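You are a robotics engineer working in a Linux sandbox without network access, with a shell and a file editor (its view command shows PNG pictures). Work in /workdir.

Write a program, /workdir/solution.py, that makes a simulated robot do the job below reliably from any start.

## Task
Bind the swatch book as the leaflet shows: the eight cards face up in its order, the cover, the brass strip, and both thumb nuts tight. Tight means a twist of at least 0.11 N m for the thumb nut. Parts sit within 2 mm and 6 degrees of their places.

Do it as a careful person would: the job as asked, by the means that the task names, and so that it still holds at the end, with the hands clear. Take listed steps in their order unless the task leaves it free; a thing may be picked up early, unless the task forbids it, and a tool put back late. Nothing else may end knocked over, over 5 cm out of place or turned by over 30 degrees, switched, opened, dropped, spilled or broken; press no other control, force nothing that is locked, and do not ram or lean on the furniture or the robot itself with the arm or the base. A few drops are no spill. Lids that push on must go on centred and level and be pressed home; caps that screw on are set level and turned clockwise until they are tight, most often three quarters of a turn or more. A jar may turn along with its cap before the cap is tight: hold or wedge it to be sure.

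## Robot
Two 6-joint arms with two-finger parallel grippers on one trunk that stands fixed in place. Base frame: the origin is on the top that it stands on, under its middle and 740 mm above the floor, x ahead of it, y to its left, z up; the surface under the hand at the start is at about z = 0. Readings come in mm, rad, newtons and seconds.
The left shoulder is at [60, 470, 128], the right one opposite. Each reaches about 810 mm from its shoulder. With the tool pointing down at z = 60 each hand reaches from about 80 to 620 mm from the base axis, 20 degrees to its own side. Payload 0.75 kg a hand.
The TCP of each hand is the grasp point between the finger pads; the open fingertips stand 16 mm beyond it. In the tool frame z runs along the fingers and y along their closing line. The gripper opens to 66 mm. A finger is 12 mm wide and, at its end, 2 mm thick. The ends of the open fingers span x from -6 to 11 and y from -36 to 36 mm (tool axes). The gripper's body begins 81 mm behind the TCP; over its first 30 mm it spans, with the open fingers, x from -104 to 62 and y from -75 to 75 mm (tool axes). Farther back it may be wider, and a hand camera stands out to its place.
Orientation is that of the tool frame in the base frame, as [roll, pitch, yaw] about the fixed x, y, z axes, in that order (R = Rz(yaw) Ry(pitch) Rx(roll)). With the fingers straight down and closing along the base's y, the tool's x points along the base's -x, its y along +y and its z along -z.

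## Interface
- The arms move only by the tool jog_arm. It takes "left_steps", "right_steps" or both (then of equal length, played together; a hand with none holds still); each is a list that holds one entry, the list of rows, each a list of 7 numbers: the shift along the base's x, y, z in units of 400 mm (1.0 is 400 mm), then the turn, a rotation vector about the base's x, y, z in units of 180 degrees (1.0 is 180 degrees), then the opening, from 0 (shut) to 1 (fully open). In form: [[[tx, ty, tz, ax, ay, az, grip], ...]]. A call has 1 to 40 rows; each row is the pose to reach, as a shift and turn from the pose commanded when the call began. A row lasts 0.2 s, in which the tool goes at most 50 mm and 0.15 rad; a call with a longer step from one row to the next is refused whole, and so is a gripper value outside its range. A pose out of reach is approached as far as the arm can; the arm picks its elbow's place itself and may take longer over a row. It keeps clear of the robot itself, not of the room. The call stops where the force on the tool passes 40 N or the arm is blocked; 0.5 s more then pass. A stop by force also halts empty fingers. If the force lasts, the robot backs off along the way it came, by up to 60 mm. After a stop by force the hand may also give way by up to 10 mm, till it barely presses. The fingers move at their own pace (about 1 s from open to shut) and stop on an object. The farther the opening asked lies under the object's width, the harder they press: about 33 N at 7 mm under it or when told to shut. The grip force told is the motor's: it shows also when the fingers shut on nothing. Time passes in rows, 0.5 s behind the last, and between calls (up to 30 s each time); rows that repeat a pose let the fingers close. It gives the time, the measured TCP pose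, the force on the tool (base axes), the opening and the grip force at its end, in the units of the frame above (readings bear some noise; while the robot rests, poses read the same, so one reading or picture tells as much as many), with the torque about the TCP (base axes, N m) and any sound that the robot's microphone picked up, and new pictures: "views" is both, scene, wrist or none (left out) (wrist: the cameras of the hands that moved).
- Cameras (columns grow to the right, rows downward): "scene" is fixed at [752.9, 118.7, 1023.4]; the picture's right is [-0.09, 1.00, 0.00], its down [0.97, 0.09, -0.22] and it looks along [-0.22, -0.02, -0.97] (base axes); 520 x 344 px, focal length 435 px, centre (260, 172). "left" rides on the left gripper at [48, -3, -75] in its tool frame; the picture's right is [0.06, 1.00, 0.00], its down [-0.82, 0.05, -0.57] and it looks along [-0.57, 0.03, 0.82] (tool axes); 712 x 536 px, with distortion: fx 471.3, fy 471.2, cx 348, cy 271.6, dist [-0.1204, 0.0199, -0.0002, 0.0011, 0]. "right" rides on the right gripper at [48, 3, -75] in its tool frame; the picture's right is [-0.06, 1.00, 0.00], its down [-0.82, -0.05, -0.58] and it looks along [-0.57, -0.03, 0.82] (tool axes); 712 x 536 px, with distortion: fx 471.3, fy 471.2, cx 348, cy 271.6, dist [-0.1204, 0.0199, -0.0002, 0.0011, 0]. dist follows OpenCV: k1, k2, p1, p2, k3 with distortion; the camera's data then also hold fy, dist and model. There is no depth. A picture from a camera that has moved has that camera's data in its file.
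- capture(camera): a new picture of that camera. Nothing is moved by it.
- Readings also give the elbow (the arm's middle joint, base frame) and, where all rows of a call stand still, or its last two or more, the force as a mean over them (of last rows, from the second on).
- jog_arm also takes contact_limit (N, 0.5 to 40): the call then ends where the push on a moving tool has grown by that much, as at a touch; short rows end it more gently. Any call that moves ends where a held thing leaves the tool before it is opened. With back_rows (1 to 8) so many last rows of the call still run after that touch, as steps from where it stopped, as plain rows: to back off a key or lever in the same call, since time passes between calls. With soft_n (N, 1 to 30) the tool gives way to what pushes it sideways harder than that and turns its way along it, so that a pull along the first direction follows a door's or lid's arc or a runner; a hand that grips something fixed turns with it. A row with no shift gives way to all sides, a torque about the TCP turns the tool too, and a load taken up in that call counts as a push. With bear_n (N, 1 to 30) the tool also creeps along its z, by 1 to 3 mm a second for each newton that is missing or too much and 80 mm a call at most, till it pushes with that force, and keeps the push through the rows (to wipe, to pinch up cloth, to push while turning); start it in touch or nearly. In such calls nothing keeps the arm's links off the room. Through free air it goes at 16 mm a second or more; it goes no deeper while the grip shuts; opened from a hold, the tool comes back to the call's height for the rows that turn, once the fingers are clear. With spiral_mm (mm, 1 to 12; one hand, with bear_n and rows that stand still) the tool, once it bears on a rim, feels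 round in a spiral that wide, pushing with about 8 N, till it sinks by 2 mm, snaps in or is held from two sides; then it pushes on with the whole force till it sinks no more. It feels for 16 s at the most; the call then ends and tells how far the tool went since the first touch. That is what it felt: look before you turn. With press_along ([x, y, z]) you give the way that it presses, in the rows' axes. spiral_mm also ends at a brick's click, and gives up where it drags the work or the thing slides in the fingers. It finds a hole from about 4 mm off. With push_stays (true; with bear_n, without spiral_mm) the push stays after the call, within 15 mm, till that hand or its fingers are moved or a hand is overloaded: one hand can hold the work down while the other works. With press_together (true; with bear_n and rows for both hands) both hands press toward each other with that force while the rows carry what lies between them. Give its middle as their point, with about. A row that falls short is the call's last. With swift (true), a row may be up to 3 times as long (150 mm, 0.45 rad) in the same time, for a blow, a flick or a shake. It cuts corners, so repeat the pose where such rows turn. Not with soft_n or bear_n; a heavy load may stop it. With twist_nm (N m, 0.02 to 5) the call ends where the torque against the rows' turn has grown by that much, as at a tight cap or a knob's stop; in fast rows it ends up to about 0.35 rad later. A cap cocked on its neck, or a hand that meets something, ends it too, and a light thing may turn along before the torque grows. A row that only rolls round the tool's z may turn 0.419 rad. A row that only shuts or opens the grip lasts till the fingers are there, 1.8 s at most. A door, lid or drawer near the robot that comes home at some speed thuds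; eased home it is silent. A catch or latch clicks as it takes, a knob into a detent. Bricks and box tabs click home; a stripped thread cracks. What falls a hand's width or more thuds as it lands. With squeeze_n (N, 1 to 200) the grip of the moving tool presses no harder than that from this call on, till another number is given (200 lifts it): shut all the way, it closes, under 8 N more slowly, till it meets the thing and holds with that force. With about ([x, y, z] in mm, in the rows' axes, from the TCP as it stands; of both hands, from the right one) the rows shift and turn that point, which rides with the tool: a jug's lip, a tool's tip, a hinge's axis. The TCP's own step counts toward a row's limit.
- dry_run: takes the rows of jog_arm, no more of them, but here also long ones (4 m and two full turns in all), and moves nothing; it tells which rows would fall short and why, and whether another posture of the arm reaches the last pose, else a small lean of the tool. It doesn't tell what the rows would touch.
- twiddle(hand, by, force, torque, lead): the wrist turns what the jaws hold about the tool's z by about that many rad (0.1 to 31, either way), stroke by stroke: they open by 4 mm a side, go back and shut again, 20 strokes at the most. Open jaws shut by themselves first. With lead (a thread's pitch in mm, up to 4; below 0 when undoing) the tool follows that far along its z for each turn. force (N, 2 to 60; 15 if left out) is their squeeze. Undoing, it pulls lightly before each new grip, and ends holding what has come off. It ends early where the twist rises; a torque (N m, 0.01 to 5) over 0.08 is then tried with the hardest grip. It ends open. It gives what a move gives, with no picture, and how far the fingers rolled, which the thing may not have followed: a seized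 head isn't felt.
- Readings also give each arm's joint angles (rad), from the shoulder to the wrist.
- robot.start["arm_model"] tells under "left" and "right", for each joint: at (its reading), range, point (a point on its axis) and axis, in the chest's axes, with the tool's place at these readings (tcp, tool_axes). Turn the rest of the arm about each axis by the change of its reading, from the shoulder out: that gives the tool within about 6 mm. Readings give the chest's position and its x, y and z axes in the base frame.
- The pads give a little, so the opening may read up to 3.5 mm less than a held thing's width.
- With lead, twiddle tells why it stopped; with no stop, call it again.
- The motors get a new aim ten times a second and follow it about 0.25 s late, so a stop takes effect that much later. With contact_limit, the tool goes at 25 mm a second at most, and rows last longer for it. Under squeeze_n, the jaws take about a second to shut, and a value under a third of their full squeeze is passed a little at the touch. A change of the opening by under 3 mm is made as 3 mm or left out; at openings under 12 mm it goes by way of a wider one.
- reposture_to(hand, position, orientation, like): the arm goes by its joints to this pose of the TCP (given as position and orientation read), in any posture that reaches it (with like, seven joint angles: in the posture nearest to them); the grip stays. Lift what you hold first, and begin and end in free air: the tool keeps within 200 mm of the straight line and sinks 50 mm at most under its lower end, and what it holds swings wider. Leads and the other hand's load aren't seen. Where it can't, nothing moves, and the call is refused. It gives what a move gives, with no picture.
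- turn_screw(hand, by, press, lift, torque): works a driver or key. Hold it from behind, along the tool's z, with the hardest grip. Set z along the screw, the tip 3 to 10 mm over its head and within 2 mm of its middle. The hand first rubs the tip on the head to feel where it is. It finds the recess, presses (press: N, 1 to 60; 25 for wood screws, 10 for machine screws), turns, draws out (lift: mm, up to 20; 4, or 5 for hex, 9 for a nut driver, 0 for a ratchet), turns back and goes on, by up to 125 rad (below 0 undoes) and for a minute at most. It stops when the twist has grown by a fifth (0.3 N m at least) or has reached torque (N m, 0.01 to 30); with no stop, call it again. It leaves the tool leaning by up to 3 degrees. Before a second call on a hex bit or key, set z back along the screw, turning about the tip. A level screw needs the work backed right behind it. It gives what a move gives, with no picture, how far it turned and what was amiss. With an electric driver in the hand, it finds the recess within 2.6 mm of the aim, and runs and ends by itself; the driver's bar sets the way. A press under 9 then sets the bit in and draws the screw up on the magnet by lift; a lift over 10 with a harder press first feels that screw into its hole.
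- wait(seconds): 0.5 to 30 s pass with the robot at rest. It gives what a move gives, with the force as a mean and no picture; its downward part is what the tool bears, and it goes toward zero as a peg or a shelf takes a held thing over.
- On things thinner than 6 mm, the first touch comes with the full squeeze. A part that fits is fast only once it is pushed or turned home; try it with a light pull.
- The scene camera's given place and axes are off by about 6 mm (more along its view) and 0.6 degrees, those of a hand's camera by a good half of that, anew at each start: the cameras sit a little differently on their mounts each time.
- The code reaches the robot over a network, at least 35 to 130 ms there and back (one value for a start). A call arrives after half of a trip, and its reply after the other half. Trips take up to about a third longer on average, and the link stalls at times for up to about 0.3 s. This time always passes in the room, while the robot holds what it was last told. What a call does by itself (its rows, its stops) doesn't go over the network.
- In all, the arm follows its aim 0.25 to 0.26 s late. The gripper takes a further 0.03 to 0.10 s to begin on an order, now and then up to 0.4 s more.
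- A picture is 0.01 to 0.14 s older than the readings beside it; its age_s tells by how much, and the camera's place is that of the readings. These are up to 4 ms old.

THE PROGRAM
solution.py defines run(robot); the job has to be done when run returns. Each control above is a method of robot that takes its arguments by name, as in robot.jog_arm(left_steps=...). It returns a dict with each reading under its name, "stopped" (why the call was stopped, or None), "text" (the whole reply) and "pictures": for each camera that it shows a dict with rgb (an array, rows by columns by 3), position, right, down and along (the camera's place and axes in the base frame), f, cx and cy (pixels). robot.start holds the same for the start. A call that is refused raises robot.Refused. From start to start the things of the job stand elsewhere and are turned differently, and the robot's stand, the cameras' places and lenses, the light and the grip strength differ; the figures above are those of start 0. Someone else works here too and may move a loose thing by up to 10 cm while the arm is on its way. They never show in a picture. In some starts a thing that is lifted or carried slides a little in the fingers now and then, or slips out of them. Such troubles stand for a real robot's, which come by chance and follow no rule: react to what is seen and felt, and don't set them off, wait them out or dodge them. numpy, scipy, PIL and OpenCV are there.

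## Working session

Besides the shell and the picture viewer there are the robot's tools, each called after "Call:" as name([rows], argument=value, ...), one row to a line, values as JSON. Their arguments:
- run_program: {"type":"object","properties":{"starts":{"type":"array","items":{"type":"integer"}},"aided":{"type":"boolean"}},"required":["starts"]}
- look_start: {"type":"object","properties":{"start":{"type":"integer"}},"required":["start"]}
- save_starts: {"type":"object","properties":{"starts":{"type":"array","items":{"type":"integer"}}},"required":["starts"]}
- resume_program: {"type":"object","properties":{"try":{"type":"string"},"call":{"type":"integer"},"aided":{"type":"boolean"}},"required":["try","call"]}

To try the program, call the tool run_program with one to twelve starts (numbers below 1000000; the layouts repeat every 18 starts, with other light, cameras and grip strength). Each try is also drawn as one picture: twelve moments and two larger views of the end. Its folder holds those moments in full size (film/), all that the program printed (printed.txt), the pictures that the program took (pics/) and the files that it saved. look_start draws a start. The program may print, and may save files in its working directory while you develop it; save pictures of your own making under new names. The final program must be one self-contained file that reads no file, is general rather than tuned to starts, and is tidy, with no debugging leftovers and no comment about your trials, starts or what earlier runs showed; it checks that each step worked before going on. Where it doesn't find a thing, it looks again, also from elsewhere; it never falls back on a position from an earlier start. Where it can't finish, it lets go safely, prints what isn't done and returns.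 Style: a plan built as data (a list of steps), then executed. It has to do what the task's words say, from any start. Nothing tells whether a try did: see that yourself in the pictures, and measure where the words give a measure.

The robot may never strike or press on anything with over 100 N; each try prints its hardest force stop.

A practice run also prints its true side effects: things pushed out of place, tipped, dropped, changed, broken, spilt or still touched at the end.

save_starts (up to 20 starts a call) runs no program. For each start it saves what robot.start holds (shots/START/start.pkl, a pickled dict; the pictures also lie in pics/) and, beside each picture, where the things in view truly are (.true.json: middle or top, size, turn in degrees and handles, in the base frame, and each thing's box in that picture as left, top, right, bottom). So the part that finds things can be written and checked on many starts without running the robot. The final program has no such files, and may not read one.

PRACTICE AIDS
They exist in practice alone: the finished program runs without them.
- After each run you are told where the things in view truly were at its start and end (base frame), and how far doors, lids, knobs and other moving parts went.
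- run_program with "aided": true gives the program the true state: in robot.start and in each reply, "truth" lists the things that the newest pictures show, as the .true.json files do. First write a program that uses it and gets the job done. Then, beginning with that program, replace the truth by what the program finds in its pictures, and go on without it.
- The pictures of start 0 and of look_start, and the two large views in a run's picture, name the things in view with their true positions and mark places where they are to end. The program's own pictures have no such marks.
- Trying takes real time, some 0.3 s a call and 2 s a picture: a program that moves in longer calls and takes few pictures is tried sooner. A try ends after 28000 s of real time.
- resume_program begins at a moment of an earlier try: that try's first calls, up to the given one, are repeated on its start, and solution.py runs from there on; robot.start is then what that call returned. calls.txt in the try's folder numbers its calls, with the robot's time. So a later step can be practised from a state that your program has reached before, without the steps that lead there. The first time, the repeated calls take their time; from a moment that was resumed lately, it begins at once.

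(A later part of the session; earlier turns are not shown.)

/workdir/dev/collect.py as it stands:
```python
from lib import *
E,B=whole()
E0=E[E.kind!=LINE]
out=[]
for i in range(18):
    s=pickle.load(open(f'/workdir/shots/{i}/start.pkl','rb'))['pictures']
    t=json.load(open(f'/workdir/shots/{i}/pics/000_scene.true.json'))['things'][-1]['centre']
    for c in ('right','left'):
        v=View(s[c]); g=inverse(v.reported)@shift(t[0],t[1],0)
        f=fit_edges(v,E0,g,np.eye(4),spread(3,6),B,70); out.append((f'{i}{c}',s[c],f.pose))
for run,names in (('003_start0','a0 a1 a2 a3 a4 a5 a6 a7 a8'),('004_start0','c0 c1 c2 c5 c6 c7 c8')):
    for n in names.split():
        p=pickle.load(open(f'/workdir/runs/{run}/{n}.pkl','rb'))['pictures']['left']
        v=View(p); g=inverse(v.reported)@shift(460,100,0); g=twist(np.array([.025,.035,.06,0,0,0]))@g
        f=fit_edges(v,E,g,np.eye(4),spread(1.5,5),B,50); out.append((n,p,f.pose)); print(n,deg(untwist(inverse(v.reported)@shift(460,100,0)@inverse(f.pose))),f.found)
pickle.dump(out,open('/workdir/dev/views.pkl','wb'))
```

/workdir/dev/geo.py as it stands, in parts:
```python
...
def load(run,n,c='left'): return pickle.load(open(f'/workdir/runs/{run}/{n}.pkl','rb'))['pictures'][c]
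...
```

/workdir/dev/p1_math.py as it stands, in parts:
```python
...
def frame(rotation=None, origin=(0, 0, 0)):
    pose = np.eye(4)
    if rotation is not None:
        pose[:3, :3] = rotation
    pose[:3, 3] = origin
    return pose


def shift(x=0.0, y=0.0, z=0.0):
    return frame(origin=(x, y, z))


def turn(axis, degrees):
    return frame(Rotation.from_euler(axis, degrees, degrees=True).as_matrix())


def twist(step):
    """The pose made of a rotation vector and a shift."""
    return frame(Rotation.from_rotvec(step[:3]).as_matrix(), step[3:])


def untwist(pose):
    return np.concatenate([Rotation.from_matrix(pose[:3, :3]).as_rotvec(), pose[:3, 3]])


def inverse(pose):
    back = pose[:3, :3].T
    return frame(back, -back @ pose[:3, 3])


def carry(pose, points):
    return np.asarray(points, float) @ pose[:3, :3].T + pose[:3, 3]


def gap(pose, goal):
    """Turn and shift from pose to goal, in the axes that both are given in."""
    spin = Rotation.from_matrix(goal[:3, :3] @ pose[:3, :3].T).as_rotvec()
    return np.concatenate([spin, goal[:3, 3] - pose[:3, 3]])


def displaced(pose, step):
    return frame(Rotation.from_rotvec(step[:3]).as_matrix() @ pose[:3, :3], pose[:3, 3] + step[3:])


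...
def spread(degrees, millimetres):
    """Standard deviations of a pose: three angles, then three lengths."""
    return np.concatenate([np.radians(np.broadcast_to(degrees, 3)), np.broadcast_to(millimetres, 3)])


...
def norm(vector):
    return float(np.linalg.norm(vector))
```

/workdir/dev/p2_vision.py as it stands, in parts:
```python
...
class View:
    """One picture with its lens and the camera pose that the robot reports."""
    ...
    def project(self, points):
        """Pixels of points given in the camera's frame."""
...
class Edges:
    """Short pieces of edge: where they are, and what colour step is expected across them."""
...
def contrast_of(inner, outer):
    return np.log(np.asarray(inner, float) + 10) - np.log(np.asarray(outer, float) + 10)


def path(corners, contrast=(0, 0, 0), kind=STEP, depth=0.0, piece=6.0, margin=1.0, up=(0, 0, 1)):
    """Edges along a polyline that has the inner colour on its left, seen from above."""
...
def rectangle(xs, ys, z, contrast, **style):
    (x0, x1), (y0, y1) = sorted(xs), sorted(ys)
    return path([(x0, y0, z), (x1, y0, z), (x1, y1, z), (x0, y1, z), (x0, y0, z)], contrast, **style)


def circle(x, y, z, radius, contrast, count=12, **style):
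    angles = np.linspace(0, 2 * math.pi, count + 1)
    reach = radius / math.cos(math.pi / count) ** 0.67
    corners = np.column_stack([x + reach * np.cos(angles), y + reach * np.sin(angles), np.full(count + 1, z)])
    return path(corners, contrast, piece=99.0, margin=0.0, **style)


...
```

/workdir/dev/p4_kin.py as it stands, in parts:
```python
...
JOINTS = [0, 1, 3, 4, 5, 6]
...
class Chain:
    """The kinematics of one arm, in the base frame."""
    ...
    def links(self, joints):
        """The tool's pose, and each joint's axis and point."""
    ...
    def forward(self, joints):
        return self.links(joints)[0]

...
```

```bash
cd /workdir/dev && cat p3_model.py p4_kin.py lib.py mont.py fing2.py an4.py
```

```text
# ---------------------------------------------------------------------------
# The kit. The board's frame lies on the table under its middle, x across it
# from the jig to the rails. A plate's frame lies in the middle of its face,
# x along it and y toward its holes.
# ---------------------------------------------------------------------------

G = dict(mat=9.000, rimx=150.856, rimy=315.899, rimz=8.699, gx0=-138.780, gxp=20.000, gy0=-3.840, gyp=20.000, jz=14.320, jx=38.894, jy=76.966, jxi=8.160, jyi=45.065, jxs=29.472, jys=67.512, backz=17.000, railx0=3.507, railx1=124.748, raily0=21.131, raily1=28.895, railz=16.543, cl=65.001, cw=27.001, ct=2.155, lx=58.206, ly0=-21.212, ly1=5.174, sx0=22.221, sx1=53.268, sy0=-16.897, sy1=0.747, hy=18.000, hx=40.000, hr=3.179, cx=80.000, cy0=188.000, cy1=275.000, covlx=40.165, covly0=-20.211, covly1=2.080, covx=35.000, stx=108.000)

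MAT, WOOD, WHITE, DARK, BROWN, BRASS = (77, 99, 107), (175, 148, 112), (230, 235, 245), (25, 30, 32), (110, 85, 75), (165, 140, 55)
CARD_COLOURS = {"black": (45, 48, 58), "purple": (100, 65, 190), "blue": (45, 90, 205), "green": (50, 155, 92),
                "yellow": (235, 215, 65), "orange": (235, 138, 64), "red": (200, 62, 66), "pink": (235, 135, 195)}


def fixture_model(g=G):
    wood = contrast_of(WOOD, MAT)
    edges = rectangle((-g['rimx'], g['rimx']), (-g['rimy'], g['rimy']), g['rimz'], -wood, piece=10.0)
    for i in range(-1, 15):
        x = g['gx0'] + g['gxp'] * i
        if abs(x) < 148:
            edges += path([(x, -312, g['mat']), (x, 312, g['mat'])], kind=LINE, piece=12.0)
    for i in range(-16, 17):
        y = g['gy0'] + g['gyp'] * i
        if abs(y) < 313:
            edges += path([(-147, y, g['mat']), (147, y, g['mat'])], kind=LINE, piece=12.0)
    boxes = []
    for sx in (-1, 1):
        for sy in (-1, 1):
            corners = [(g['jxs'], g['jyi']), (g['jx'], g['jyi']), (g['jx'], g['jy']), (g['jxi'], g['jy']), (g['jxi'], g['jys'])]
            corners = [(-75 + sx * x, sy * y, g['jz']) for x, y in corners][::sx * sy]
            edges += path(corners, wood, kind=BLOCK, piece=4.0, margin=1.5)
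            boxes += [(shift(-75 + sx * 34, sy * 60, 12), (5, 17, 3)), (shift(-75 + sx * 23.5, sy * 72, 12), (15.5, 5, 3))]
    for sy in (-1, 1):
        edges += rectangle((g['railx0'], g['railx1']), (sy * g['raily0'], sy * g['raily1']), g['railz'], wood, kind=BLOCK, piece=5.0, margin=1.5)
        boxes.append((shift(62.5, sy * 25, 13), (60, 4.5, 4)))
    boxes.append((shift(-75, 0, 13), (29.5, 67.5, 4)))
    return edges, boxes


def plate_model(name, g=G):
    colour = CARD_COLOURS.get(name, BROWN if name == "cover" else BRASS)
    half_width, thickness = (8.0 if name == "strip" else g['cw']), (g['ct'] if name in CARD_COLOURS else 4.0)
    edges = rectangle((-g['cl'], g['cl']), (-half_width, half_width), 0, contrast_of(colour, MAT), kind=RIM, depth=thickness, piece=5.0)
    print_contrast = contrast_of(WHITE, colour)
    if name == "cover":
        edges += rectangle((-g['covlx'], g['covlx']), (g['covly0'], g['covly1']), 0, print_contrast, piece=4.0)
    elif name != "strip":
        edges += rectangle((-g['lx'], g['lx']), (g['ly0'], g['ly1']), 0, print_contrast, piece=4.0)
        edges += rectangle((g['sx0'], g['sx1']), (g['sy0'], g['sy1']), 0, -print_contrast, piece=4.0, margin=3.0)
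    if name != "black":
        for x in (-g['hx'], g['hx']):
            edges += circle(x, 0 if name == "strip" else g['hy'], 0, g['hr'], contrast_of(DARK, colour), kind=HOLE)
    return edges, (65, half_width, thickness / 2)


# ---------------------------------------------------------------------------
# Arms
# ---------------------------------------------------------------------------

JOINTS = [0, 1, 3, 4, 5, 6]
DOWN = turn("y", 180)


class Chain:
    """The kinematics of one arm, in the base frame."""

    def __init__(self, model, chest):
        self.home = np.array(model["at"], float)[JOINTS]
        self.limits = np.array(model["range"], float)[JOINTS]
        self.points = carry(chest, np.array(model["point"], float)[JOINTS])
        axes = np.array(model["axis"], float)[JOINTS] @ chest[:3, :3].T
        self.axes = axes / np.linalg.norm(axes, axis=1, keepdims=True)
        self.tool = chest @ frame(Rotation.from_matrix(np.array(model["tool_axes"], float).T).as_matrix(), model["tcp"])

    def links(self, joints):
        """The tool's pose, and each joint's axis and point."""
        pose, axes, points = np.eye(4), [], []
        spins = Rotation.from_rotvec(self.axes * (joints - self.home)[:, None]).as_matrix()
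        for axis, point, spin in zip(self.axes, self.points, spins):
            axes.append(pose[:3, :3] @ axis)
            points.append(carry(pose, point))
            pose = pose @ frame(spin, point - spin @ point)
        return pose @ self.tool, np.array(axes), np.array(points)

    def forward(self, joints):
        return self.links(joints)[0]

    def jacobian(self, joints):
        pose, axes, points = self.links(joints)
        return pose, np.vstack([axes.T, np.cross(axes, pose[:3, 3] - points).T])

    def solve(self, goal, near):
        """Joint angles for a pose, starting from the given ones; None where it is out of reach."""
        joints, scale = np.array(near, float), np.array([200.0] * 3 + [1.0] * 3)
        for _ in range(60):
            pose, jacobian = self.jacobian(joints)
            miss, jacobian = gap(pose, goal) * scale, jacobian * scale[:, None]
            if norm(miss) < 0.005:
                return joints
            step = np.linalg.solve(jacobian.T @ jacobian + np.eye(6) * min(norm(miss), 20.0) ** 2, jacobian.T @ miss)
            joints = np.clip(joints + step * min(1.0, 0.4 / max(norm(step), 1e-9)), *self.limits.T)
        return None
import sys,pickle,json,time,glob,os
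sys.path.insert(0,'/workdir/dev')
for f in ['p1_math','p2_vision','p3_model','p4_kin']: exec(open(f'/workdir/dev/{f}.py').read())
from mont import mont
np.set_printoptions(linewidth=200,suppress=True,precision=2)
def layout(g=G):
    c,a,b=g['cx'],g['cy0'],g['cy1']; z=17+g['ct']
    d={'black':(-c,-a,z,0),'purple':(c,b,z,180),'blue':(-c,-b,z,180),'green':(c,a,z,0),'yellow':(c,-b,z,180),'orange':(-c,b,z,180),'red':(-c,a,z,0),'pink':(c,-a,z,180),'cover':(g['covx'],0,21,90),'strip':(g['stx'],0,21,90)}
    return {k:shift(*v[:3])@turn('z',v[3]) for k,v in d.items()}
def whole(g=G):
    e,b=fixture_model(g)
    for k,T in layout(g).items():
        pe,h=plate_model(k,g); e+=pe.at(T); b.append((T@shift(z=-h[2]),h))
    return e,b
def draw(view,fit,im=None,s=1):
    if im is None: im=cv2.resize(view.rgb[:,:,::-1].astype(np.uint8),None,fx=s,fy=s,interpolation=cv2.INTER_CUBIC)
    if fit.edges is None: return im
    a=view.project(carry(fit.pose,fit.edges.point-fit.edges.half*.6)); b=view.project(carry(fit.pose,fit.edges.point+fit.edges.half*.6))
    for p,q,w in zip(a,b,fit.weight):
        cv2.line(im,tuple((((p+.5)*s-.5)*16).astype(int)),tuple((((q+.5)*s-.5)*16).astype(int)),(0,255,0) if w>.15 else (0,0,255),1,cv2.LINE_AA,4)
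    return im
def deg(d): return np.concatenate([np.degrees(d[:3]),d[3:]])
import sys,cv2,numpy as np
def mont(ims,cols,out,scale=1.0):
    ims=[cv2.imread(i) if isinstance(i,str) else i for i in ims]
    h=max(i.shape[0] for i in ims); w=max(i.shape[1] for i in ims)
    ims=[cv2.copyMakeBorder(i,0,h-i.shape[0],0,w-i.shape[1],0) for i in ims]
    while len(ims)%cols: ims.append(np.zeros_like(ims[0]))
    m=np.vstack([np.hstack(ims[i:i+cols]) for i in range(0,len(ims),cols)])
    if scale!=1: m=cv2.resize(m,None,fx=scale,fy=scale,interpolation=cv2.INTER_AREA if scale<1 else cv2.INTER_CUBIC)
    cv2.imwrite(out,m)
if __name__=='__main__':
    mont(sys.argv[4:],int(sys.argv[2]),sys.argv[1],float(sys.argv[3]))
from lib import *
MOUNT={'left':twist(np.r_[np.radians([-28.072,-26.445,83.608]),47.986,-2.845,-74.185]),'right':twist(np.r_[np.radians([-26.834,-28.531,90.198]),48.028,2.871,-74.51])}
F=dict(ax=8.33,ay=.35,az=20.85,bx=-1.11,by=.4,cx=-20.78,cy=6.,dx=8.33,dy=2.,ex=22.12,ey=6.,y0=-0.37)
FC=contrast_of((45,47,55),(100,110,115))
def seg(a,b,out,n,t0=0.03,t1=1.):
    a,b=np.array(a,float),np.array(b,float); t=np.linspace(t0,t1,2*n+1)[1::2]
    return Edges(a+np.outer(t,b-a),np.tile((b-a)*(t1-t0)/n*.45,(n,1)),np.tile(np.array(out,float),(n,1)),np.tile(FC,(n,1)),np.full(n,RIM),np.zeros(n))
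def fingers(f,w):
    E=None
    for s in (-1,1):
        def P(x,y,z): return (x,s*(w/2+y)+f['y0'],z)
        e=seg(P(f['ax'],f['ay'],f['az']),P(f['bx'],f['by'],f['az']),(0,-s,0),6,.12,.88)+seg(P(f['bx'],f['by'],f['az']),P(f['cx'],f['cy'],-30),(0,-s,0),24,.03,1.05)+seg(P(f['dx'],f['dy'],f['az']),P(f['ex'],f['ey'],-20),(1,0,0),16,.03,.8)
        E=e if E is None else E+e
    return E
if __name__=='__main__':
    V=[(View(pickle.load(open(f'../runs/004_start0/g{n}.pkl','rb'))['pictures']['left']),w) for n,w in ((10,66),(8,52.9),(6,39.8),(4,26.2),(2,16.8))]
    V+=[(View(pickle.load(open(f'../runs/003_start0/g{n}.pkl','rb'))['pictures']['left']),w) for n,w in ((10,66),(8,52.9),(5,33),(3,19.9))]
    V+=[(View(pickle.load(open(f'../runs/003_start0/a{n}.pkl','rb'))['pictures']['left']),66.05) for n in (0,1,2,4)]
    T=inverse(MOUNT['left']); f=dict(F); ks=list(f)
    for size in (25,20,15,10,6,4,3,2,2,2):
        J=[];m=[];W=[]
        for v,w in V:
            E=fingers(f,w); px,nr,sc,off=edge_evidence(v,E,T,size); ok=v.shows(px)
            ch=np.argmax(sc*np.exp(-.5*(off/(.6*size))**2),1); r=np.arange(len(E)); mm=off[r,ch]; W.append(sc[r,ch]*np.clip(1-(mm/size)**2,0,1)**2*ok); m.append(mm)
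            cols=[np.sum((v.project(carry(T,fingers({**f,k:f[k]+1e-3},w).point))-px)*nr,1)/1e-3 for k in ks]
            J.append(np.column_stack(cols+list(sensitivity(v,E.point,nr,T,np.eye(4))[:,:3].T)))
        J=np.vstack(J);m=np.concatenate(m);W=np.concatenate(W)
        H=(J.T*W)@J+np.diag([1/9]*len(ks)+[1/.003**2]*3); d=np.linalg.solve(H,(J.T*W)@m)
        for k,x in zip(ks,d): f[k]+=x
        T=twist(np.r_[d[-3:],0,0,0])@T
    print((W>.15).sum(),len(W),np.sqrt(np.average(m**2,weights=W)),{k:round(float(x),2) for k,x in f.items()},np.sqrt(np.diag(np.linalg.inv(H))),deg(untwist(T@MOUNT['left'])))
    pickle.dump(f,open('f.pkl','wb'))
    offs=[]
    for i in range(18):
        s=pickle.load(open(f'../shots/{i}/start.pkl','rb'))
        for h in ('left','right'):
            v=View(s['pictures'][h]); g=inverse(MOUNT[h]); ft=fit_edges(v,fingers(f,s[h+'_width']),g,np.eye(4),spread(.35,4),(),60)
            d=gap(MOUNT[h],inverse(ft.pose)); offs.append(d); print(i,h[0],deg(d),round(ft.share,2),end=' | ' if h=='left' else '\n')
    offs=np.array(offs); print(deg(np.median(offs,0)),deg(offs.mean(0)),deg(offs.std(0)), deg(np.sqrt(np.diag(ft.covariance))))
from lib import *
from fing2 import fingers,MOUNT
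f=pickle.load(open('f.pkl','rb'))
for k in 'ax bx cx dx ex'.split(): f[k]-=1.08
def fing(w):
    E=fingers({**f,'y0':0},w); E.point[:,2]-=3.6; return E
def block(v,M,w):
    for s in (-1,1):
        P=np.array([(8,0,16.5),(-2,0,16.5),(-22,5,-36),(-22,40,-50),(16,19.5,-23.6),(20,60,-40),(8.5,2,16.5)],float); P[:,1]=s*(P[:,1]+w/2)
        cv2.fillConvexPoly(v.blocked,cv2.convexHull(v.project(carry(inverse(M),P)).astype(np.int32)),1)
    v.blocked=cv2.dilate(v.blocked,np.ones((7,7),np.uint8))
def tool(s,h): return frame(Rotation.from_euler('xyz',s[h+'_orientation']).as_matrix(),s[h+'_position'])
E,B=whole(); res={}
if __name__=='__main__':
  for run in ('005_start0','005_start8','005_start5'):
    D=pickle.load(open(f'../runs/{run}/log.pkl','rb')); st=D['start']; Bd=shift(460,D['y0'],0)
    for h in ('left','right'):
        v=View(st['pictures'][h]); M=inverse(fit_edges(v,fing(st[h+'_width']),inverse(MOUNT[h]),np.eye(4),spread(.35,4),(),60).pose)
        block(v,M,66); g=inverse(tool(st,h)@M)@Bd
        ft=fit_edges(v,E,g,np.eye(4),spread(3.5,6),B,80)
        err=inverse(tool(st,h))@Bd@inverse(ft.pose)@inverse(M); rows=[(st,Bd@inverse(ft.pose)@inverse(M),ft.share)]
        print(run,h,deg(untwist(err)),round(ft.share,2))
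        for e in D['log']:
            if e['hand']!=h or 'pic' not in e: continue
            v=View(e['pic']); block(v,M,66); best=None
            for er,sg in ((err,spread(2,5)),(np.eye(4),spread(3.5,6)),(err,spread(4,6))):
                ft=fit_edges(v,E,inverse(tool(e,h)@er@M)@Bd,np.eye(4),sg,B,70)
                if best is None or ft.found>best.found: best=ft
                if ft.share>.7: break
            ft=best; T=Bd@inverse(ft.pose)@inverse(M); err=inverse(tool(e,h))@T; rows.append(({k:x for k,x in e.items() if k!='pic'},T,ft.share))
            if run.endswith('8'): print('   ',e['tag'],deg(gap(tool(e,h),T)),int(ft.found),round(ft.share,2))
        res[run,h]=(st['arm_model'][h],frame(np.array(st['chest axes']).T,st['chest position']),[({k:x for k,x in e.items() if k!='pictures'},T,s) for e,T,s in rows]); print([round(r[2],2) for r in rows])
  pickle.dump(res,open('true.pkl','wb'))
```

```bash
cd /workdir/dev && cat e4.py an5.py an6.py && python3 -c "
import pickle
print(pickle.load(open('f.pkl','rb')))
s=pickle.load(open('../shots/0/start.pkl','rb'))
print(s['arm_model'])
print(s.keys())
"; cat ../shots/0/pics/000_scene.true.json | head -c 5000
```

```text
import pickle
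def tool(s,h): return frame(Rotation.from_euler('xyz',s[h+'_orientation']).as_matrix(),s[h+'_position'])
def run(robot):
    np.set_printoptions(linewidth=200,suppress=True,precision=2)
    st=robot.start; last=[st]; log=[]
    cmd={h:tool(st,h) for h in ('left','right')}
    def go(h,T,tag,n=None,hold=0,**kw):
        d=gap(cmd[h],T); n=n or max(1,int(math.ceil(max(norm(d[3:])/40,norm(d[:3])/.14))))
        rows=[[float(v) for v in (*(d[3:]*(i+1)/n/400),*(d[:3]*(i+1)/n/math.pi),1.0)] for i in range(n)]
        o=robot.jog_arm(**{h+'_steps':[rows+[rows[-1]]*hold]},**kw); cmd[h]=T; last[0]=o
        g=gap(T,tool(o,h)); log.append((tag,np.r_[np.degrees(g[:3]),g[3:]],np.array(o[h+'_joint angles'])[JOINTS],o['clock']))
    def P(x,y,z,yaw,lean): return shift(x,y,z)@turn('z',yaw)@DOWN@turn('y',lean)
    go('right',P(330,-250,220,0,0),'park')
    h='left'; go(h,P(400,200,200,45,10),'m'); go(h,P(385,100,130,90,25),'m'); T=P(385,100,100,90,25); go(h,T,'m')
    for i in range(5): go(h,T,'zero')
    for i in range(3):
        o=robot.wait(seconds=.5); g=gap(T,tool(o,h)); log.append(('wait',np.r_[np.degrees(g[:3]),g[3:]],np.array(o[h+'_joint angles'])[JOINTS],o['clock']))
    for i in range(8): go(h,shift(0,0,25)@T,'up'); go(h,T,'fast')
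    for i in range(8): go(h,shift(0,0,25)@T,'up'); go(h,T,'slow',10)
    for i in range(8): go(h,shift(0,0,25)@T,'up'); go(h,T,'hold',2,4)
    for i in range(16): go(h,shift(0,0,-.5*(i+1))@T,'half')
    for i in range(12): go(h,shift(0,0,-8-.05*(i+1))@T,'tiny')
    for tag in ('zero','wait','half','tiny'):
        for l in log:
            if l[0]==tag: print(tag,l[1],l[2]*1000)
    for tag in ('fast','slow','hold'):
        a=np.array([l[1] for l in log if l[0]==tag]); print(tag,a.mean(0),a.std(0),np.array([l[2] for l in log if l[0]==tag]).std(0)*1000)
from lib import *
from scipy.optimize import least_squares
def tool(s,h): return frame(Rotation.from_euler('xyz',s[h+'_orientation']).as_matrix(),s[h+'_position'])
res=pickle.load(open('true.pkl','rb'))
def torque(ch,q):
    T,ax,pt=ch.links(q); tau=np.zeros(6)
    masses=[(1,(pt[1]+pt[2])/2,1.0),(2,(pt[2]+pt[4])/2,0.9),(3,pt[4],0.3),(5,carry(T,(0,0,-110)),0.9)]
    for k,c,m in masses:
        for j in range(k+1): tau[j]+=ax[j]@np.cross(c-pt[j],(0,0,-9.81e-3*m))
    return tau
for (run,h),(am,chest,rows) in res.items():
    ch=Chain(am,chest); Q=np.array([np.array(e[h+'_joint angles'])[JOINTS] for e,_,_ in rows]); Q=np.array([(q+ch.solve(tool(e,h),q))/2 for q,(e,_,_) in zip(Q,rows)])
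    TAU=np.array([torque(ch,q) for q in Q]); S=np.vstack([np.zeros(6),np.tanh(np.diff(Q,axis=0)/.02)])
    print(run,h)
    for name,use in (('off',[0,1,2]),('off+flex',[0,1,2,3]),('off+flex+lash',[0,1,2,3,4]),('+sign tau',[0,1,2,3,4,5]),('+gain',[0,1,2,3,4,6])):
        sg=np.array([[.05]*6,list(spread(.3,1)),list(spread(.3,.5)),[.02]*6,[.01]*6,[.01]*6,[.02]*6])*np.array([1 if i in use else 1e-6 for i in range(7)])[:,None]
        def r(x,raw=False):
            p=x.reshape(7,6)*sg
            o=np.array([gap(twist(p[1])@ch.forward(q+p[0]+p[3]*t+p[4]*s+p[5]*np.tanh(t/.1)+p[6]*(q-Q.mean(0)))@twist(p[2]),T) for q,t,s,(_,T,_) in zip(Q,TAU,S,rows)])
            return o if raw else np.r_[(o/spread(.1,.4)).ravel(),x]
        s=least_squares(r,np.zeros(42)); p=s.x.reshape(7,6)*sg
        print('  ',name,deg(r(s.x,True).std(0)), *( ['off',np.degrees(p[0]),'flex',np.degrees(p[3]),'lash',np.degrees(p[4])] if name=='off+flex+lash' else [np.degrees(p[use[-1]])] if len(use)>5 else []))
from lib import *
from scipy.optimize import least_squares
def tool(s,h): return frame(Rotation.from_euler('xyz',s[h+'_orientation']).as_matrix(),s[h+'_position'])
res=pickle.load(open('true.pkl','rb'))
for (run,h),(am,chest,rows) in res.items():
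    ch=Chain(am,chest); Q0=np.array([np.array(e[h+'_joint angles'])[JOINTS] for e,_,_ in rows]); Q1=np.array([ch.solve(tool(e,h),q) for q,(e,_,_) in zip(Q0,rows)])
    for nm,Q in (('joints',Q0),('pose',Q1)):
        sg=np.array([[.2]*6,list(spread(2,10)),list(spread(1,3))])
        def r(x,raw=False):
            p=x.reshape(3,6)*sg
            S=shift(60,470 if h=="left" else -470,0); o=np.array([gap(S@twist(p[1])@inverse(S)@ch.forward(q+p[0])@twist(p[2]),T) for q,(_,T,_) in zip(Q,rows)])
            return o if raw else np.r_[(o/spread(.1,.4)).ravel(),x]
        s=least_squares(r,np.zeros(18)); p=s.x.reshape(3,6)*sg
        print(run,h,nm,deg(r(s.x,True).std(0)),np.degrees(p[0]),deg(p[1]),deg(p[2]))
    if 0:
        for o in r(s.x,True): print('     ',deg(o))
{'ax': np.float64(8.260998770635043), 'ay': np.float64(-0.008031666340553495), 'az': np.float64(19.861594355730997), 'bx': np.float64(-0.7911747735231135), 'by': np.float64(-0.06108210540514541), 'cx': np.float64(-19.093558252383403), 'cy': np.float64(5.089399216050111), 'dx': np.float64(9.154959921109217), 'dy': np.float64(1.8098219160247244), 'ex': np.float64(17.0267545142929), 'ey': np.float64(19.519837346001314), 'y0': np.float64(-1.0385611624319824)}
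{'left': {'at': [0.85347, -0.03107, 0.0, 1.2891, -0.00035, 1.90415, 0.85067], 'range': [[-3.05433, 3.05433], [-1.81514, 1.22173], [0.0, 0.0], [0.03491, 3.10669], [-3.05433, 3.05433], [-1.8326, 2.19911], [-3.05433, 3.05433]], 'point': [[60.0, 470.0, -48.0], [60.0, 470.0, 0.0], [60.0, 470.0, 0.0], [93.0, 432.2, 301.7], [218.1, 288.8, 363.3], [280.7, 217.1, 394.0], [279.3, 218.7, 289.3]], 'axis': [[0.0, 0.0, -1.0], [0.7535, 0.6574, 0.0], [0.0, 0.0, 0.0], [0.7535, 0.6574, 0.0], [-0.6256, 0.717, -0.3076], [0.7534, 0.6575, 0.0003], [0.0134, -0.0158, 0.9998]], 'slides': [False, False, False, False, False, False, False], 'tcp': [278.1, 220.2, 194.3], 'tool_axes': [[-0.9999, 0.0018, 0.0126], [0.002, 0.9999, 0.0158], [-0.0126, 0.0158, -0.9998]]}, 'right': {'at': [1.11945, 0.7189, 0.0, 0.51278, 0.00175, 1.93557, 1.10916], 'range': [[-3.05433, 3.05433], [-1.81514, 1.22173], [0.0, 0.0], [0.03491, 3.10669], [-3.05433, 3.05433], [-1.8326, 2.19911], [-3.05433, 3.05433]], 'point': [[60.0, -470.0, -48.0], [60.0, -470.0, 0.0], [60.0, -470.0, 0.0], [165.7, -251.9, 186.6], [248.0, -82.2, 253.1], [289.1, 2.7, 286.4], [287.8, 0.3, 181.6]], 'axis': [[0.0, 0.0, 1.0], [-0.8998, 0.4362, 0.0], [0.0, 0.0, 0.0], [-0.8998, 0.4362, 0.0], [0.4114, 0.8486, 0.3326], [-0.9001, 0.4357, 0.0016], [-0.0127, -0.0224, -0.9997]], 'slides': [False, False, False, False, False, False, False], 'tcp': [286.7, -1.8, 86.7], 'tool_axes': [[-0.9999, -0.0098, 0.0121], [-0.0101, 0.9997, -0.0223], [-0.0119, -0.0224, -0.9997]]}}
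dict_keys(['stopped', 'text', 'clock', 'left_position', 'left_orientation', 'left_force', 'left_wrist_torque', 'left_width', 'left_grip_force', 'left_joint angles', 'left_elbow', 'right_position', 'right_orientation', 'right_force', 'right_wrist_torque', 'right_width', 'right_grip_force', 'right_joint angles', 'right_elbow', 'chest position', 'chest axes', 'pictures', 'arm_model'])
{"time_s": 0.0, "things": [{"name": "black swatch card", "centre": [380.0, -88.0, 18.0], "size": [130.0, 54.0, 2.0], "yaw": 0.0, "tilt": 0, "foot_top_z": [17.0, 20.0], "box": [174, 76, 203, 129]}, {"name": "purple swatch card", "centre": [540.0, 375.0, 18.0], "size": [130.0, 54.0, 2.0], "yaw": 180.0, "tilt": 0, "foot_top_z": [17.0, 20.0], "box": [365, 157, 390, 214]}, {"name": "blue swatch card", "centre": [380.0, -175.0, 18.0], "size": [130.0, 54.0, 2.0], "yaw": 180.0, "tilt": 0, "foot_top_z": [17.0, 20.0], "box": [137, 73, 167, 126]}, {"name": "green swatch card", "centre": [540.0, 288.0, 18.0], "size": [130.0, 54.0, 2.0], "yaw": 0.0, "tilt": 0, "foot_top_z": [17.0, 20.0], "box": [327, 154, 353, 211]}, {"name": "yellow swatch card", "centre": [540.0, -175.0, 18.0], "size": [130.0, 54.0, 2.0], "yaw": 180.0, "tilt": 0, "foot_top_z": [17.0, 20.0], "box": [127, 136, 158, 192]}, {"name": "orange swatch card", "centre": [380.0, 375.0, 18.0], "size": [130.0, 54.0, 2.0], "yaw": 180.0, "tilt": 0, "foot_top_z": [17.0, 20.0], "box": [368, 94, 392, 147]}, {"name": "red swatch card", "centre": [380.0, 288.0, 18.0], "size": [130.0, 54.0, 2.0], "yaw": 0.0, "tilt": 0, "foot_top_z": [17.0, 20.0], "box": [331, 90, 356, 144]}, {"name": "pink swatch card", "centre": [540.0, -88.0, 18.0], "size": [130.0, 54.0, 2.0], "yaw": 180.0, "tilt": 0, "foot_top_z": [17.0, 20.0], "box": [164, 139, 195, 195]}, {"name": "swatch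 book cover", "centre": [495.0, 100.0, 19.0], "size": [130.0, 54.0, 4.0], "yaw": 90.0, "tilt": 0, "foot_top_z": [17.0, 21.0], "box": [233, 142, 290, 169]}, {"name": "brass strip", "centre": [568.0, 100.0, 19.0], "size": [130.0, 16.0, 4.0], "yaw": 90.0, "tilt": 0, "foot_top_z": [17.0, 21.0], "box": [230, 180, 287, 192]}, {"name": "thumb nut", "centre": [315.0, -23.0, 16.0], "size": [20.0, 20.0, 13.0], "yaw": -88.0, "tilt": 0, "foot_top_z": [9.0, 22.0], "box": [214, 76, 222, 84]}, {"name": "thumb nut", "centre": [356.0, 217.0, 16.0], "size": [20.0, 20.0, 13.0], "yaw": 23.0, "tilt": 0, "foot_top_z": [9.0, 22.0], "box": [311, 100, 319, 109]}, {"name": "swatch book leaflet", "centre": [178.0, 74.0, 133.0], "size": [420.0, 193.0, 265.0], "yaw": 93.0, "tilt": 0, "foot_top_z": [0.0, 265.0], "box": [168, 0, 356, 74]}, {"name": "swatch book back", "centre": [385.0, 100.0, 32.0], "size": [134.0, 58.0, 46.0], "yaw": 90.0, "tilt": 0, "foot_top_z": [9.0, 55.0], "box": [237, 97, 294, 126]}, {"name": "swatch work board", "centre": [460.0, 100.0, 9.0], "size": [640.0, 310.0, 17.0], "yaw": 90.0, "tilt": 0, "foot_top_z": [0.0, 17.0], "box": [120, 71, 398, 220]}]}
```

View /workdir/start0/pics/000_scene.png

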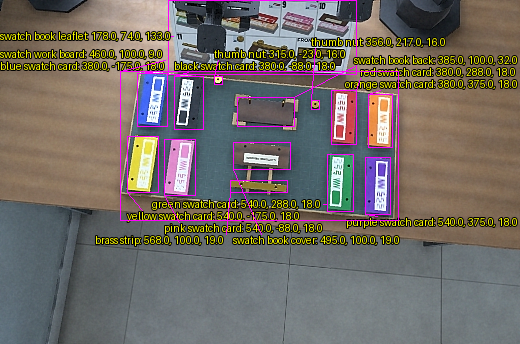

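View /workdir/start0/pics/000_right.png

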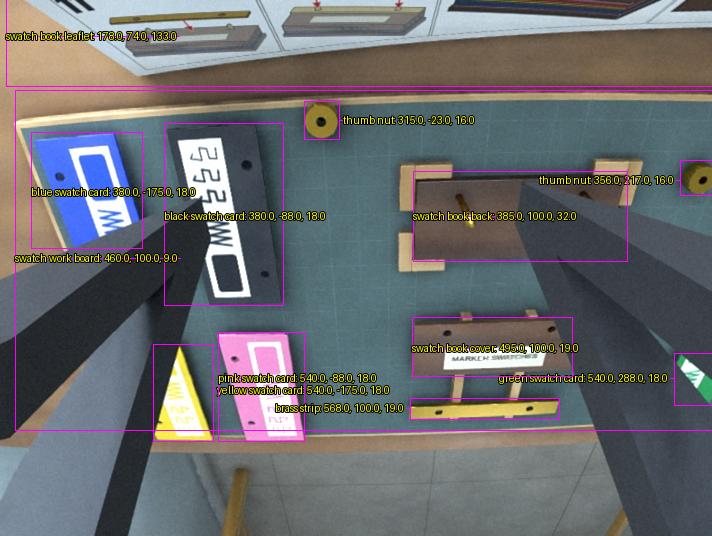

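```bash
cd /workdir/dev && mkdir -p old && cp p3_model.py old/ && mv an*.py b2.py base0.py bundle.py collect.py e?.py fing*.py views*.pkl old/ ; rm -f old/views.pkl; df -h /workdir | tail -1; ls ../runs/005_start0 ../runs/005_start0/pics | head -30; cat ../runs/005_start0/pics/$(ls ../runs/005_start0/pics | grep json | head -1) | head -c 800; head -5 ../runs/005_start0/calls.txt | cut -c1-300
cat > p3_model.py <<'EOF'


# ---------------------------------------------------------------------------
# The kit. The board's frame lies on the table under its middle, x across it
# from the jig to the rails. A part's frame lies in the middle of its upper
# face; on a plate x runs along it and y toward its holes.
# ---------------------------------------------------------------------------

MAT, WOOD, WHITE, DARK = (77, 99, 107), (175, 148, 112), (230, 235, 245), (25, 30, 32)
BROWN, BRASS, RUBBER = (110, 85, 75), (165, 140, 55), (45, 47, 55)
CARD_COLOURS = {"black": (45, 48, 58), "purple": (100, 65, 190), "blue": (45, 90, 205), "green": (50, 155, 92),
                "yellow": (235, 215, 65), "orange": (235, 138, 64), "red": (200, 62, 66), "pink": (235, 135, 195)}
LEAFLET_ORDER = ["black", "purple", "blue", "green", "yellow", "orange", "red", "pink", "cover", "strip"]

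MAT_HALF, MAT_Z, REST_Z = (150.86, 315.9), 9.0, 17.0
JIG = shift(-75, 0, REST_Z) @ turn("z", 90)
HOLE_X, HOLE_Y, POST_HEIGHT = 40.0, 18.0, 38.0
LABEL, SWATCH, TITLE = ((-58.2, 58.2), (-21.2, 5.2)), ((22.2, 53.3), (-16.9, 0.75)), ((-40.2, 40.2), (-20.2, 2.1))


def board_model():
    """The edges that are fixed to the board, and the boxes that stand on it."""
    wood = contrast_of(WOOD, MAT)
    edges = rectangle((-MAT_HALF[0], MAT_HALF[0]), (-MAT_HALF[1], MAT_HALF[1]), 8.7, -wood, piece=10.0)
    for x in np.arange(-138.78, 148, 20):
        edges += path([(x, -312, MAT_Z), (x, 312, MAT_Z)], kind=LINE, piece=12.0)
    for y in np.arange(-303.84, 313, 20):
        edges += path([(-147, y, MAT_Z), (147, y, MAT_Z)], kind=LINE, piece=12.0)
    boxes = []
    for side in (-1, 1):
        for end in (-1, 1):
            corner = [(29.5, 45.1), (38.9, 45.1), (38.9, 77.0), (8.2, 77.0), (8.2, 67.5)]
            corner = [(JIG[0, 3] + side * x, end * y, 14.3) for x, y in corner][::side * end]
            edges += path(corner, wood, kind=BLOCK, piece=4.0, margin=1.5)
            boxes.append((shift(JIG[0, 3] + side * 34, end * 61, 12), (5, 16, 3)))
            boxes.append((shift(JIG[0, 3] + side * 23.5, end * 72, 12), (15.5, 5, 3)))
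        edges += rectangle((3.5, 124.7), (side * 21.1, side * 28.9), 16.5, wood, kind=BLOCK, piece=5.0, margin=1.5)
        boxes.append((shift(64, side * 25, 13), (61, 4, 4)))
    return edges, boxes


@dataclass(eq=False)
class Part:
    name: str
    size: tuple
    colour: tuple
    edges: Edges
    pose: np.ndarray = None     # on the board, where it was last seen
    fitted: bool = False

    def box(self, pose=None):
        return (self.pose if pose is None else pose) @ shift(z=-self.size[2] / 2), np.array(self.size) / 2


def plate(name):
    colour = CARD_COLOURS.get(name, BRASS if name == "strip" else BROWN)
    size = {"back": (134, 58, 8.0), "cover": (130, 54, 4.0), "strip": (130, 16, 4.0)}.get(name, (130, 54, 2.5))
    edges = rectangle((-size[0] / 2, size[0] / 2), (-size[1] / 2, size[1] / 2), 0, contrast_of(colour, MAT),
                      kind=RIM, depth=size[2], piece=5.0)
    printed = contrast_of(WHITE, colour)
    if name == "cover":
        edges += rectangle(*TITLE, 0, printed, piece=4.0)
    if name in CARD_COLOURS:
        edges += rectangle(*LABEL, 0, printed, piece=4.0) + rectangle(*SWATCH, 0, -printed, piece=4.0, margin=3.0)
    if name not in ("black", "back"):
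        for x in (-HOLE_X, HOLE_X):
            edges += circle(x, 0 if name == "strip" else HOLE_Y, 0, 3.2, contrast_of(DARK, colour), kind=HOLE)
    return Part(name, size, colour, edges)


def thumb_nut(name):
    edges = circle(0, 0, 0, 10.0, contrast_of(BRASS, MAT), count=28, kind=RIM, depth=13.0)
    return Part(name, (20, 20, 13.0), BRASS, edges + circle(0, 0, 0, 2.6, contrast_of(DARK, BRASS), count=10))


# ---------------------------------------------------------------------------
# The hand, in the tool's frame
# ---------------------------------------------------------------------------

FULL_OPENING = 66.0
TIP_CORNERS = np.array([(7.2, 0, 16.25), (-1.9, 0, 16.25)])
MOUNTS = {"left": twist(np.r_[np.radians([-28.072, -26.445, 83.608]), 47.986, -2.845, -74.185]),
          "right": twist(np.r_[np.radians([-26.834, -28.531, 90.198]), 48.028, 2.871, -74.510])}


def on_finger(points, side, width):
    """Points given outward from a pad, on the finger of that side."""
    return (np.asarray(points, float) + (0, width / 2, 0)) * (1, side, 1)


def finger_edges(width):
    lines = [(TIP_CORNERS, (0.12, 0.88), 6, (0, -1, 0)),
             ([TIP_CORNERS[1], (-20.17, 5.09, -33.6)], (0.03, 1.05), 24, (0, -1, 0)),
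             ([(8.07, 1.81, 16.25), (15.95, 19.52, -23.6)], (0.03, 0.8), 16, (1, 0, 0))]
    pieces = []
    for side in (-1, 1):
        for ends, (first, last), count, out in lines:
            start, end = on_finger(ends, side, width)
            places = np.linspace(first, last, 2 * count + 1)[1::2]
            rows = [(end - start) * (last - first) / count * 0.45, np.multiply(out, (1, side, 1)),
                    contrast_of(RUBBER, (100, 110, 115))]
            pieces.append(Edges(start + np.outer(places, end - start), *(np.tile(row, (count, 1)) for row in rows),
                                np.full(count, RIM), np.zeros(count)))
    return sum(pieces[1:], pieces[0])


def finger_mask(view, mount, width):
    hull = [(8, 0, 16.5), (-2, 0, 16.5), (-22, 5, -36), (-22, 40, -50), (16, 19.5, -23.6), (20, 60, -40), (8.5, 2, 16.5)]
    mask = np.zeros_like(view.blocked)
    for side in (-1, 1):
        pixels = view.project(carry(inverse(mount), on_finger(hull, side, width)))
        cv2.fillConvexPoly(mask, cv2.convexHull(pixels.astype(np.int32)), 1)
    return cv2.dilate(mask, np.ones((7, 7), np.uint8))
EOF
cat > p5_arm.py <<'EOF'


class Setback(Exception):
    """A step did not work; it may be tried again."""


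class Arm:
    """One arm in the board's frame. It learns from its camera by how much its readings are off."""

    # Doubts about where the arm stands, about the zeros of its joints, and about where its fingers sit.
    PRIOR = np.concatenate([spread(1.0, 10), np.radians([2, 3, 3, 4, 4, 4]), spread(0.5, 1.0)])
    SLACK = np.array([4.5, 11.0, 6.0, 3.0, 2.0, 3.0]) * 1e-3

    def __init__(self, robot, hand, board):
        start = robot.start
        self.robot, self.hand, self.board = robot, hand, board
        chest = frame(np.array(start["chest axes"], float).T, start["chest position"])
        self.chain = Chain(start["arm_model"][hand], chest)
        self.errors, self.covariance, self.sightings = np.zeros(18), np.diag(self.PRIOR ** 2), []
        self.mount, self.opening, self.lag = MOUNTS[hand], FULL_OPENING, np.zeros(6)
        self.held, self.grip = None, None
        self.note(start)

    def note(self, reply):
        spin = Rotation.from_euler("xyz", reply[f"{self.hand}_orientation"]).as_matrix()
        coarse = np.array(reply[f"{self.hand}_joint angles"], float)[JOINTS]
        fine = self.chain.solve(frame(spin, reply[f"{self.hand}_position"]), coarse)
        self.joints = fine if fine is not None and norm(fine - coarse) < 0.03 else coarse
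        self.width = float(reply[f"{self.hand}_width"])
        return reply

    # Where the hand truly is

    @property
    def stand(self):
        shoulder = shift(*self.chain.points[1])
        return inverse(self.board) @ shoulder @ twist(self.errors[:6]) @ inverse(shoulder)

    @property
    def pose(self):
        return self.pose_at(self.joints)

    def pose_at(self, joints):
        return self.stand @ self.chain.forward(joints + self.errors[6:12]) @ twist(self.errors[12:])

    def joints_for(self, pose, near=None):
        goal = inverse(self.stand) @ pose @ inverse(twist(self.errors[12:]))
        near = self.chain.rough(goal) if near is None else near + self.errors[6:12]
        joints = self.chain.solve(goal, near)
        return None if joints is None else joints - self.errors[6:12]

    def slopes(self, joints):
        """How each of the errors moves the hand, in its own frame."""
        pose, jacobian = self.chain.jacobian(joints + self.errors[6:12])
        standing = np.eye(6)
        standing[3:, :3] = np.cross(np.eye(3), pose[:3, 3] - self.chain.points[1]).T
        return np.hstack([np.kron(np.eye(2), pose[:3, :3].T) @ np.hstack([standing, jacobian]), np.eye(6)])

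    def doubt(self):
        slopes = self.slopes(self.joints)
        return np.sqrt(np.diag(slopes @ self.covariance @ slopes.T))

    def learn(self, pose=None, covariance=None):
        """Fits the errors to the sightings of the hand; those from postures like the present one count most."""
        if pose is not None:
            self.sightings.append((self.joints, pose, covariance))
        for _ in range(6):
            information, pull = np.diag(self.PRIOR ** -2), -self.errors / self.PRIOR ** 2
            for joints, seen, noise in self.sightings:
                apart = norm((joints - self.joints) * (1, 1, 1, 0.5, 0.5, 0.25))
                weight = np.linalg.inv(noise + np.diag(spread(0.08 + 0.5 * apart, 0.2 + 3 * apart) ** 2))
                miss, slopes = untwist(inverse(self.pose_at(joints)) @ seen), self.slopes(joints)
                weight = weight / (1 + miss @ weight @ miss / 12)
                information, pull = information + slopes.T @ weight @ slopes, pull + slopes.T @ weight @ miss
            self.covariance = np.linalg.inv(information)
            step = self.covariance @ pull
            self.errors = self.errors + step
            if norm(step / self.PRIOR) < 0.01:
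                break

    def view(self, picture=None):
        view = View(picture or self.robot.capture(camera=self.hand)["pictures"][self.hand])
        view.blocked = finger_mask(view, self.mount, self.width)
        view.pose = self.pose @ self.mount
        return view

    # Motion

    def jog(self, steps, **options):
        rows = [[*map(float, step[3:] / 400), *map(float, step[:3] / math.pi), self.opening / FULL_OPENING] for step in steps]
        return self.note(self.robot.jog_arm(**{f"{self.hand}_steps": [rows]}, **options))

    def follow(self, postures, pace):
        """Moves through the postures at about pace mm a row. A joint that turns round first takes up its slack."""
        start, lag, last = self.joints, self.lag, self.joints
        aims = [start + lag]
        for joints in postures:
            way = np.sign(joints - last) * (np.abs(joints - last) > 2e-4)
            lead = way * np.maximum(self.SLACK - way * lag, 0)
            if norm(lead) > 1e-3:
                aims.append(last + lag + lead)
            lag = lag + lead
            span = np.abs(joints - last) @ (600, 600, 450, 250, 250, 250)
            aims += list(np.linspace(last, joints, 1 + max(1, math.ceil(span / pace)))[1:] + lag)
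            last = joints
        poses = [self.chain.forward(aim) for aim in aims]
        for first in range(0, len(poses) - 1, 20):
            reply = self.jog([gap(poses[first], pose) for pose in poses[first + 1:first + 21]])
            if reply["stopped"]:
                self.lag = np.zeros(6)
                raise Setback(f"the {self.hand} arm was stopped: {reply['stopped']}")
        moved = way * (self.joints - start) > 1e-3 if len(postures) == 1 else way != 0
        self.lag = np.where(moved, way * self.SLACK, np.clip(aims[-1] - self.joints, -2 * self.SLACK, 2 * self.SLACK))

    def line(self, goal, pace=6.0):
        """Moves the hand straight to a pose."""
        start, postures = self.pose, [self.joints]
        whole = gap(start, goal)
        count = max(1, math.ceil(norm(whole[3:]) / 12), math.ceil(norm(whole[:3]) / 0.1))
        for share in np.arange(1, count + 1) / count:
            postures.append(self.joints_for(displaced(start, whole * share), postures[-1]))
            if postures[-1] is None:
                raise Setback(f"the {self.hand} arm cannot reach that far")
        self.follow(postures[1:], pace)

    def settle(self, goal, within=0.4, pace=6.0):
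        """Moves the hand to a pose, and corrects until it is there."""
        for _ in range(6):
            miss = gap(self.pose, goal)
            if norm(miss[3:]) < within and norm(miss[:3]) < within / 60:
                return
            self.line(goal, pace)
            pace = min(pace, 4.0)

    def set_opening(self, opening, **options):
        self.opening = float(opening)
        return self.jog([np.zeros(6)] * 3, **options)
EOF
python3 - <<'EOF'
s=open('/workdir/dev/p4_kin.py').read()
s=s.replace('''    def solve(self, goal, near):''','''    def rough(self, goal):
        """A posture with the elbow up and the hand down that faces the goal."""
        joints = np.array([0.0, 0.3, 1.0, 0.0, 1.7, 0.0])
        _, axes, points = self.links(joints)
        now, wanted = points[4] - points[1], carry(goal, (0, 0, -200)) - points[1]
        joints[0] = np.angle(complex(*wanted[:2]) / complex(*now[:2])) * np.sign(axes[0][2])
        pose, axes, _ = self.links(joints)
        joints[5] = np.angle(complex(*goal[:2, 1]) / complex(*pose[:2, 1])) * np.sign(axes[5][2])
        return joints

    def solve(self, goal, near):''')
open('/workdir/dev/p4_kin.py','w').write(s)
EOF
cat > lib.py <<'EOF'
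import sys,pickle,json,time,glob,os
sys.path.insert(0,'/workdir/dev')
for f in sorted(glob.glob('/workdir/dev/p[0-9]*.py')): exec(compile(open(f).read(),f,'exec'))
from mont import mont
exec(open('/workdir/dev/devtools.py').read())
EOF
cat > devtools.py <<'EOF'

import pickle,time,json,os
np.set_printoptions(linewidth=200,suppress=True,precision=2)
def layout():
    c,a,b=80,188,275; z=19.5
    d={'black':(-c,-a,z,0),'purple':(c,b,z,180),'blue':(-c,-b,z,180),'green':(c,a,z,0),'yellow':(c,-b,z,180),'orange':(-c,b,z,180),'red':(-c,a,z,0),'pink':(c,-a,z,180),'cover':(35,0,21,90),'strip':(108,0,21,90),'back':(-75,0,17,90)}
    return {k:shift(*v[:3])@turn('z',v[3]) for k,v in d.items()}
def draw(view,fit,im=None,s=1):
    if im is None: im=cv2.resize(view.rgb[:,:,::-1].astype(np.uint8),None,fx=s,fy=s,interpolation=cv2.INTER_CUBIC)
    if fit.edges is None: return im
    a=view.project(carry(fit.pose,fit.edges.point-fit.edges.half*.6)); b=view.project(carry(fit.pose,fit.edges.point+fit.edges.half*.6))
    for p,q,w in zip(a,b,fit.weight):
        cv2.line(im,tuple((((p+.5)*s-.5)*16).astype(int)),tuple((((q+.5)*s-.5)*16).astype(int)),(0,255,0) if w>.15 else (0,0,255),1,cv2.LINE_AA,4)
    return im
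def deg(d): return np.concatenate([np.degrees(d[:3]),d[3:]])
def show(T): return np.r_[T[:3,3],Rotation.from_matrix(T[:3,:3]).as_euler('xyz',degrees=True)]
EOF
```

```text
/dev/vda        252G  1.8G   80G   3% /
../runs/005_start0:
calls.txt
film
film.png
log.pkl
pics
printed.txt
solution.py

../runs/005_start0/pics:
000_left.json
000_left.png
000_right.json
000_right.png
000_scene.json
000_scene.png
003_left.json
003_left.png
006_left.json
006_left.png
008_left.json
008_left.png
010_left.json
010_left.png
012_left.json
012_left.png
015_left.json
015_left.png
017_left.json
017_left.png
{"position": [230.9, 215.9, 397.0], "right": [-0.0574, 0.9982, 0.0158], "down": [0.8242, 0.0384, 0.565], "along": [0.5634, 0.0455, -0.8249], "f": 471.3, "cx": 348.0, "cy": 271.6, "fy": 471.2, "dist": [-0.1204, 0.0199, -0.0002, 0.0011, 0], "model": "radial", "age_s": 0.052}1 2.0 s jog_arm
2 3.7 s jog_arm
3 3.8 s capture
4 5.2 s jog_arm
5 5.2 s capture
```

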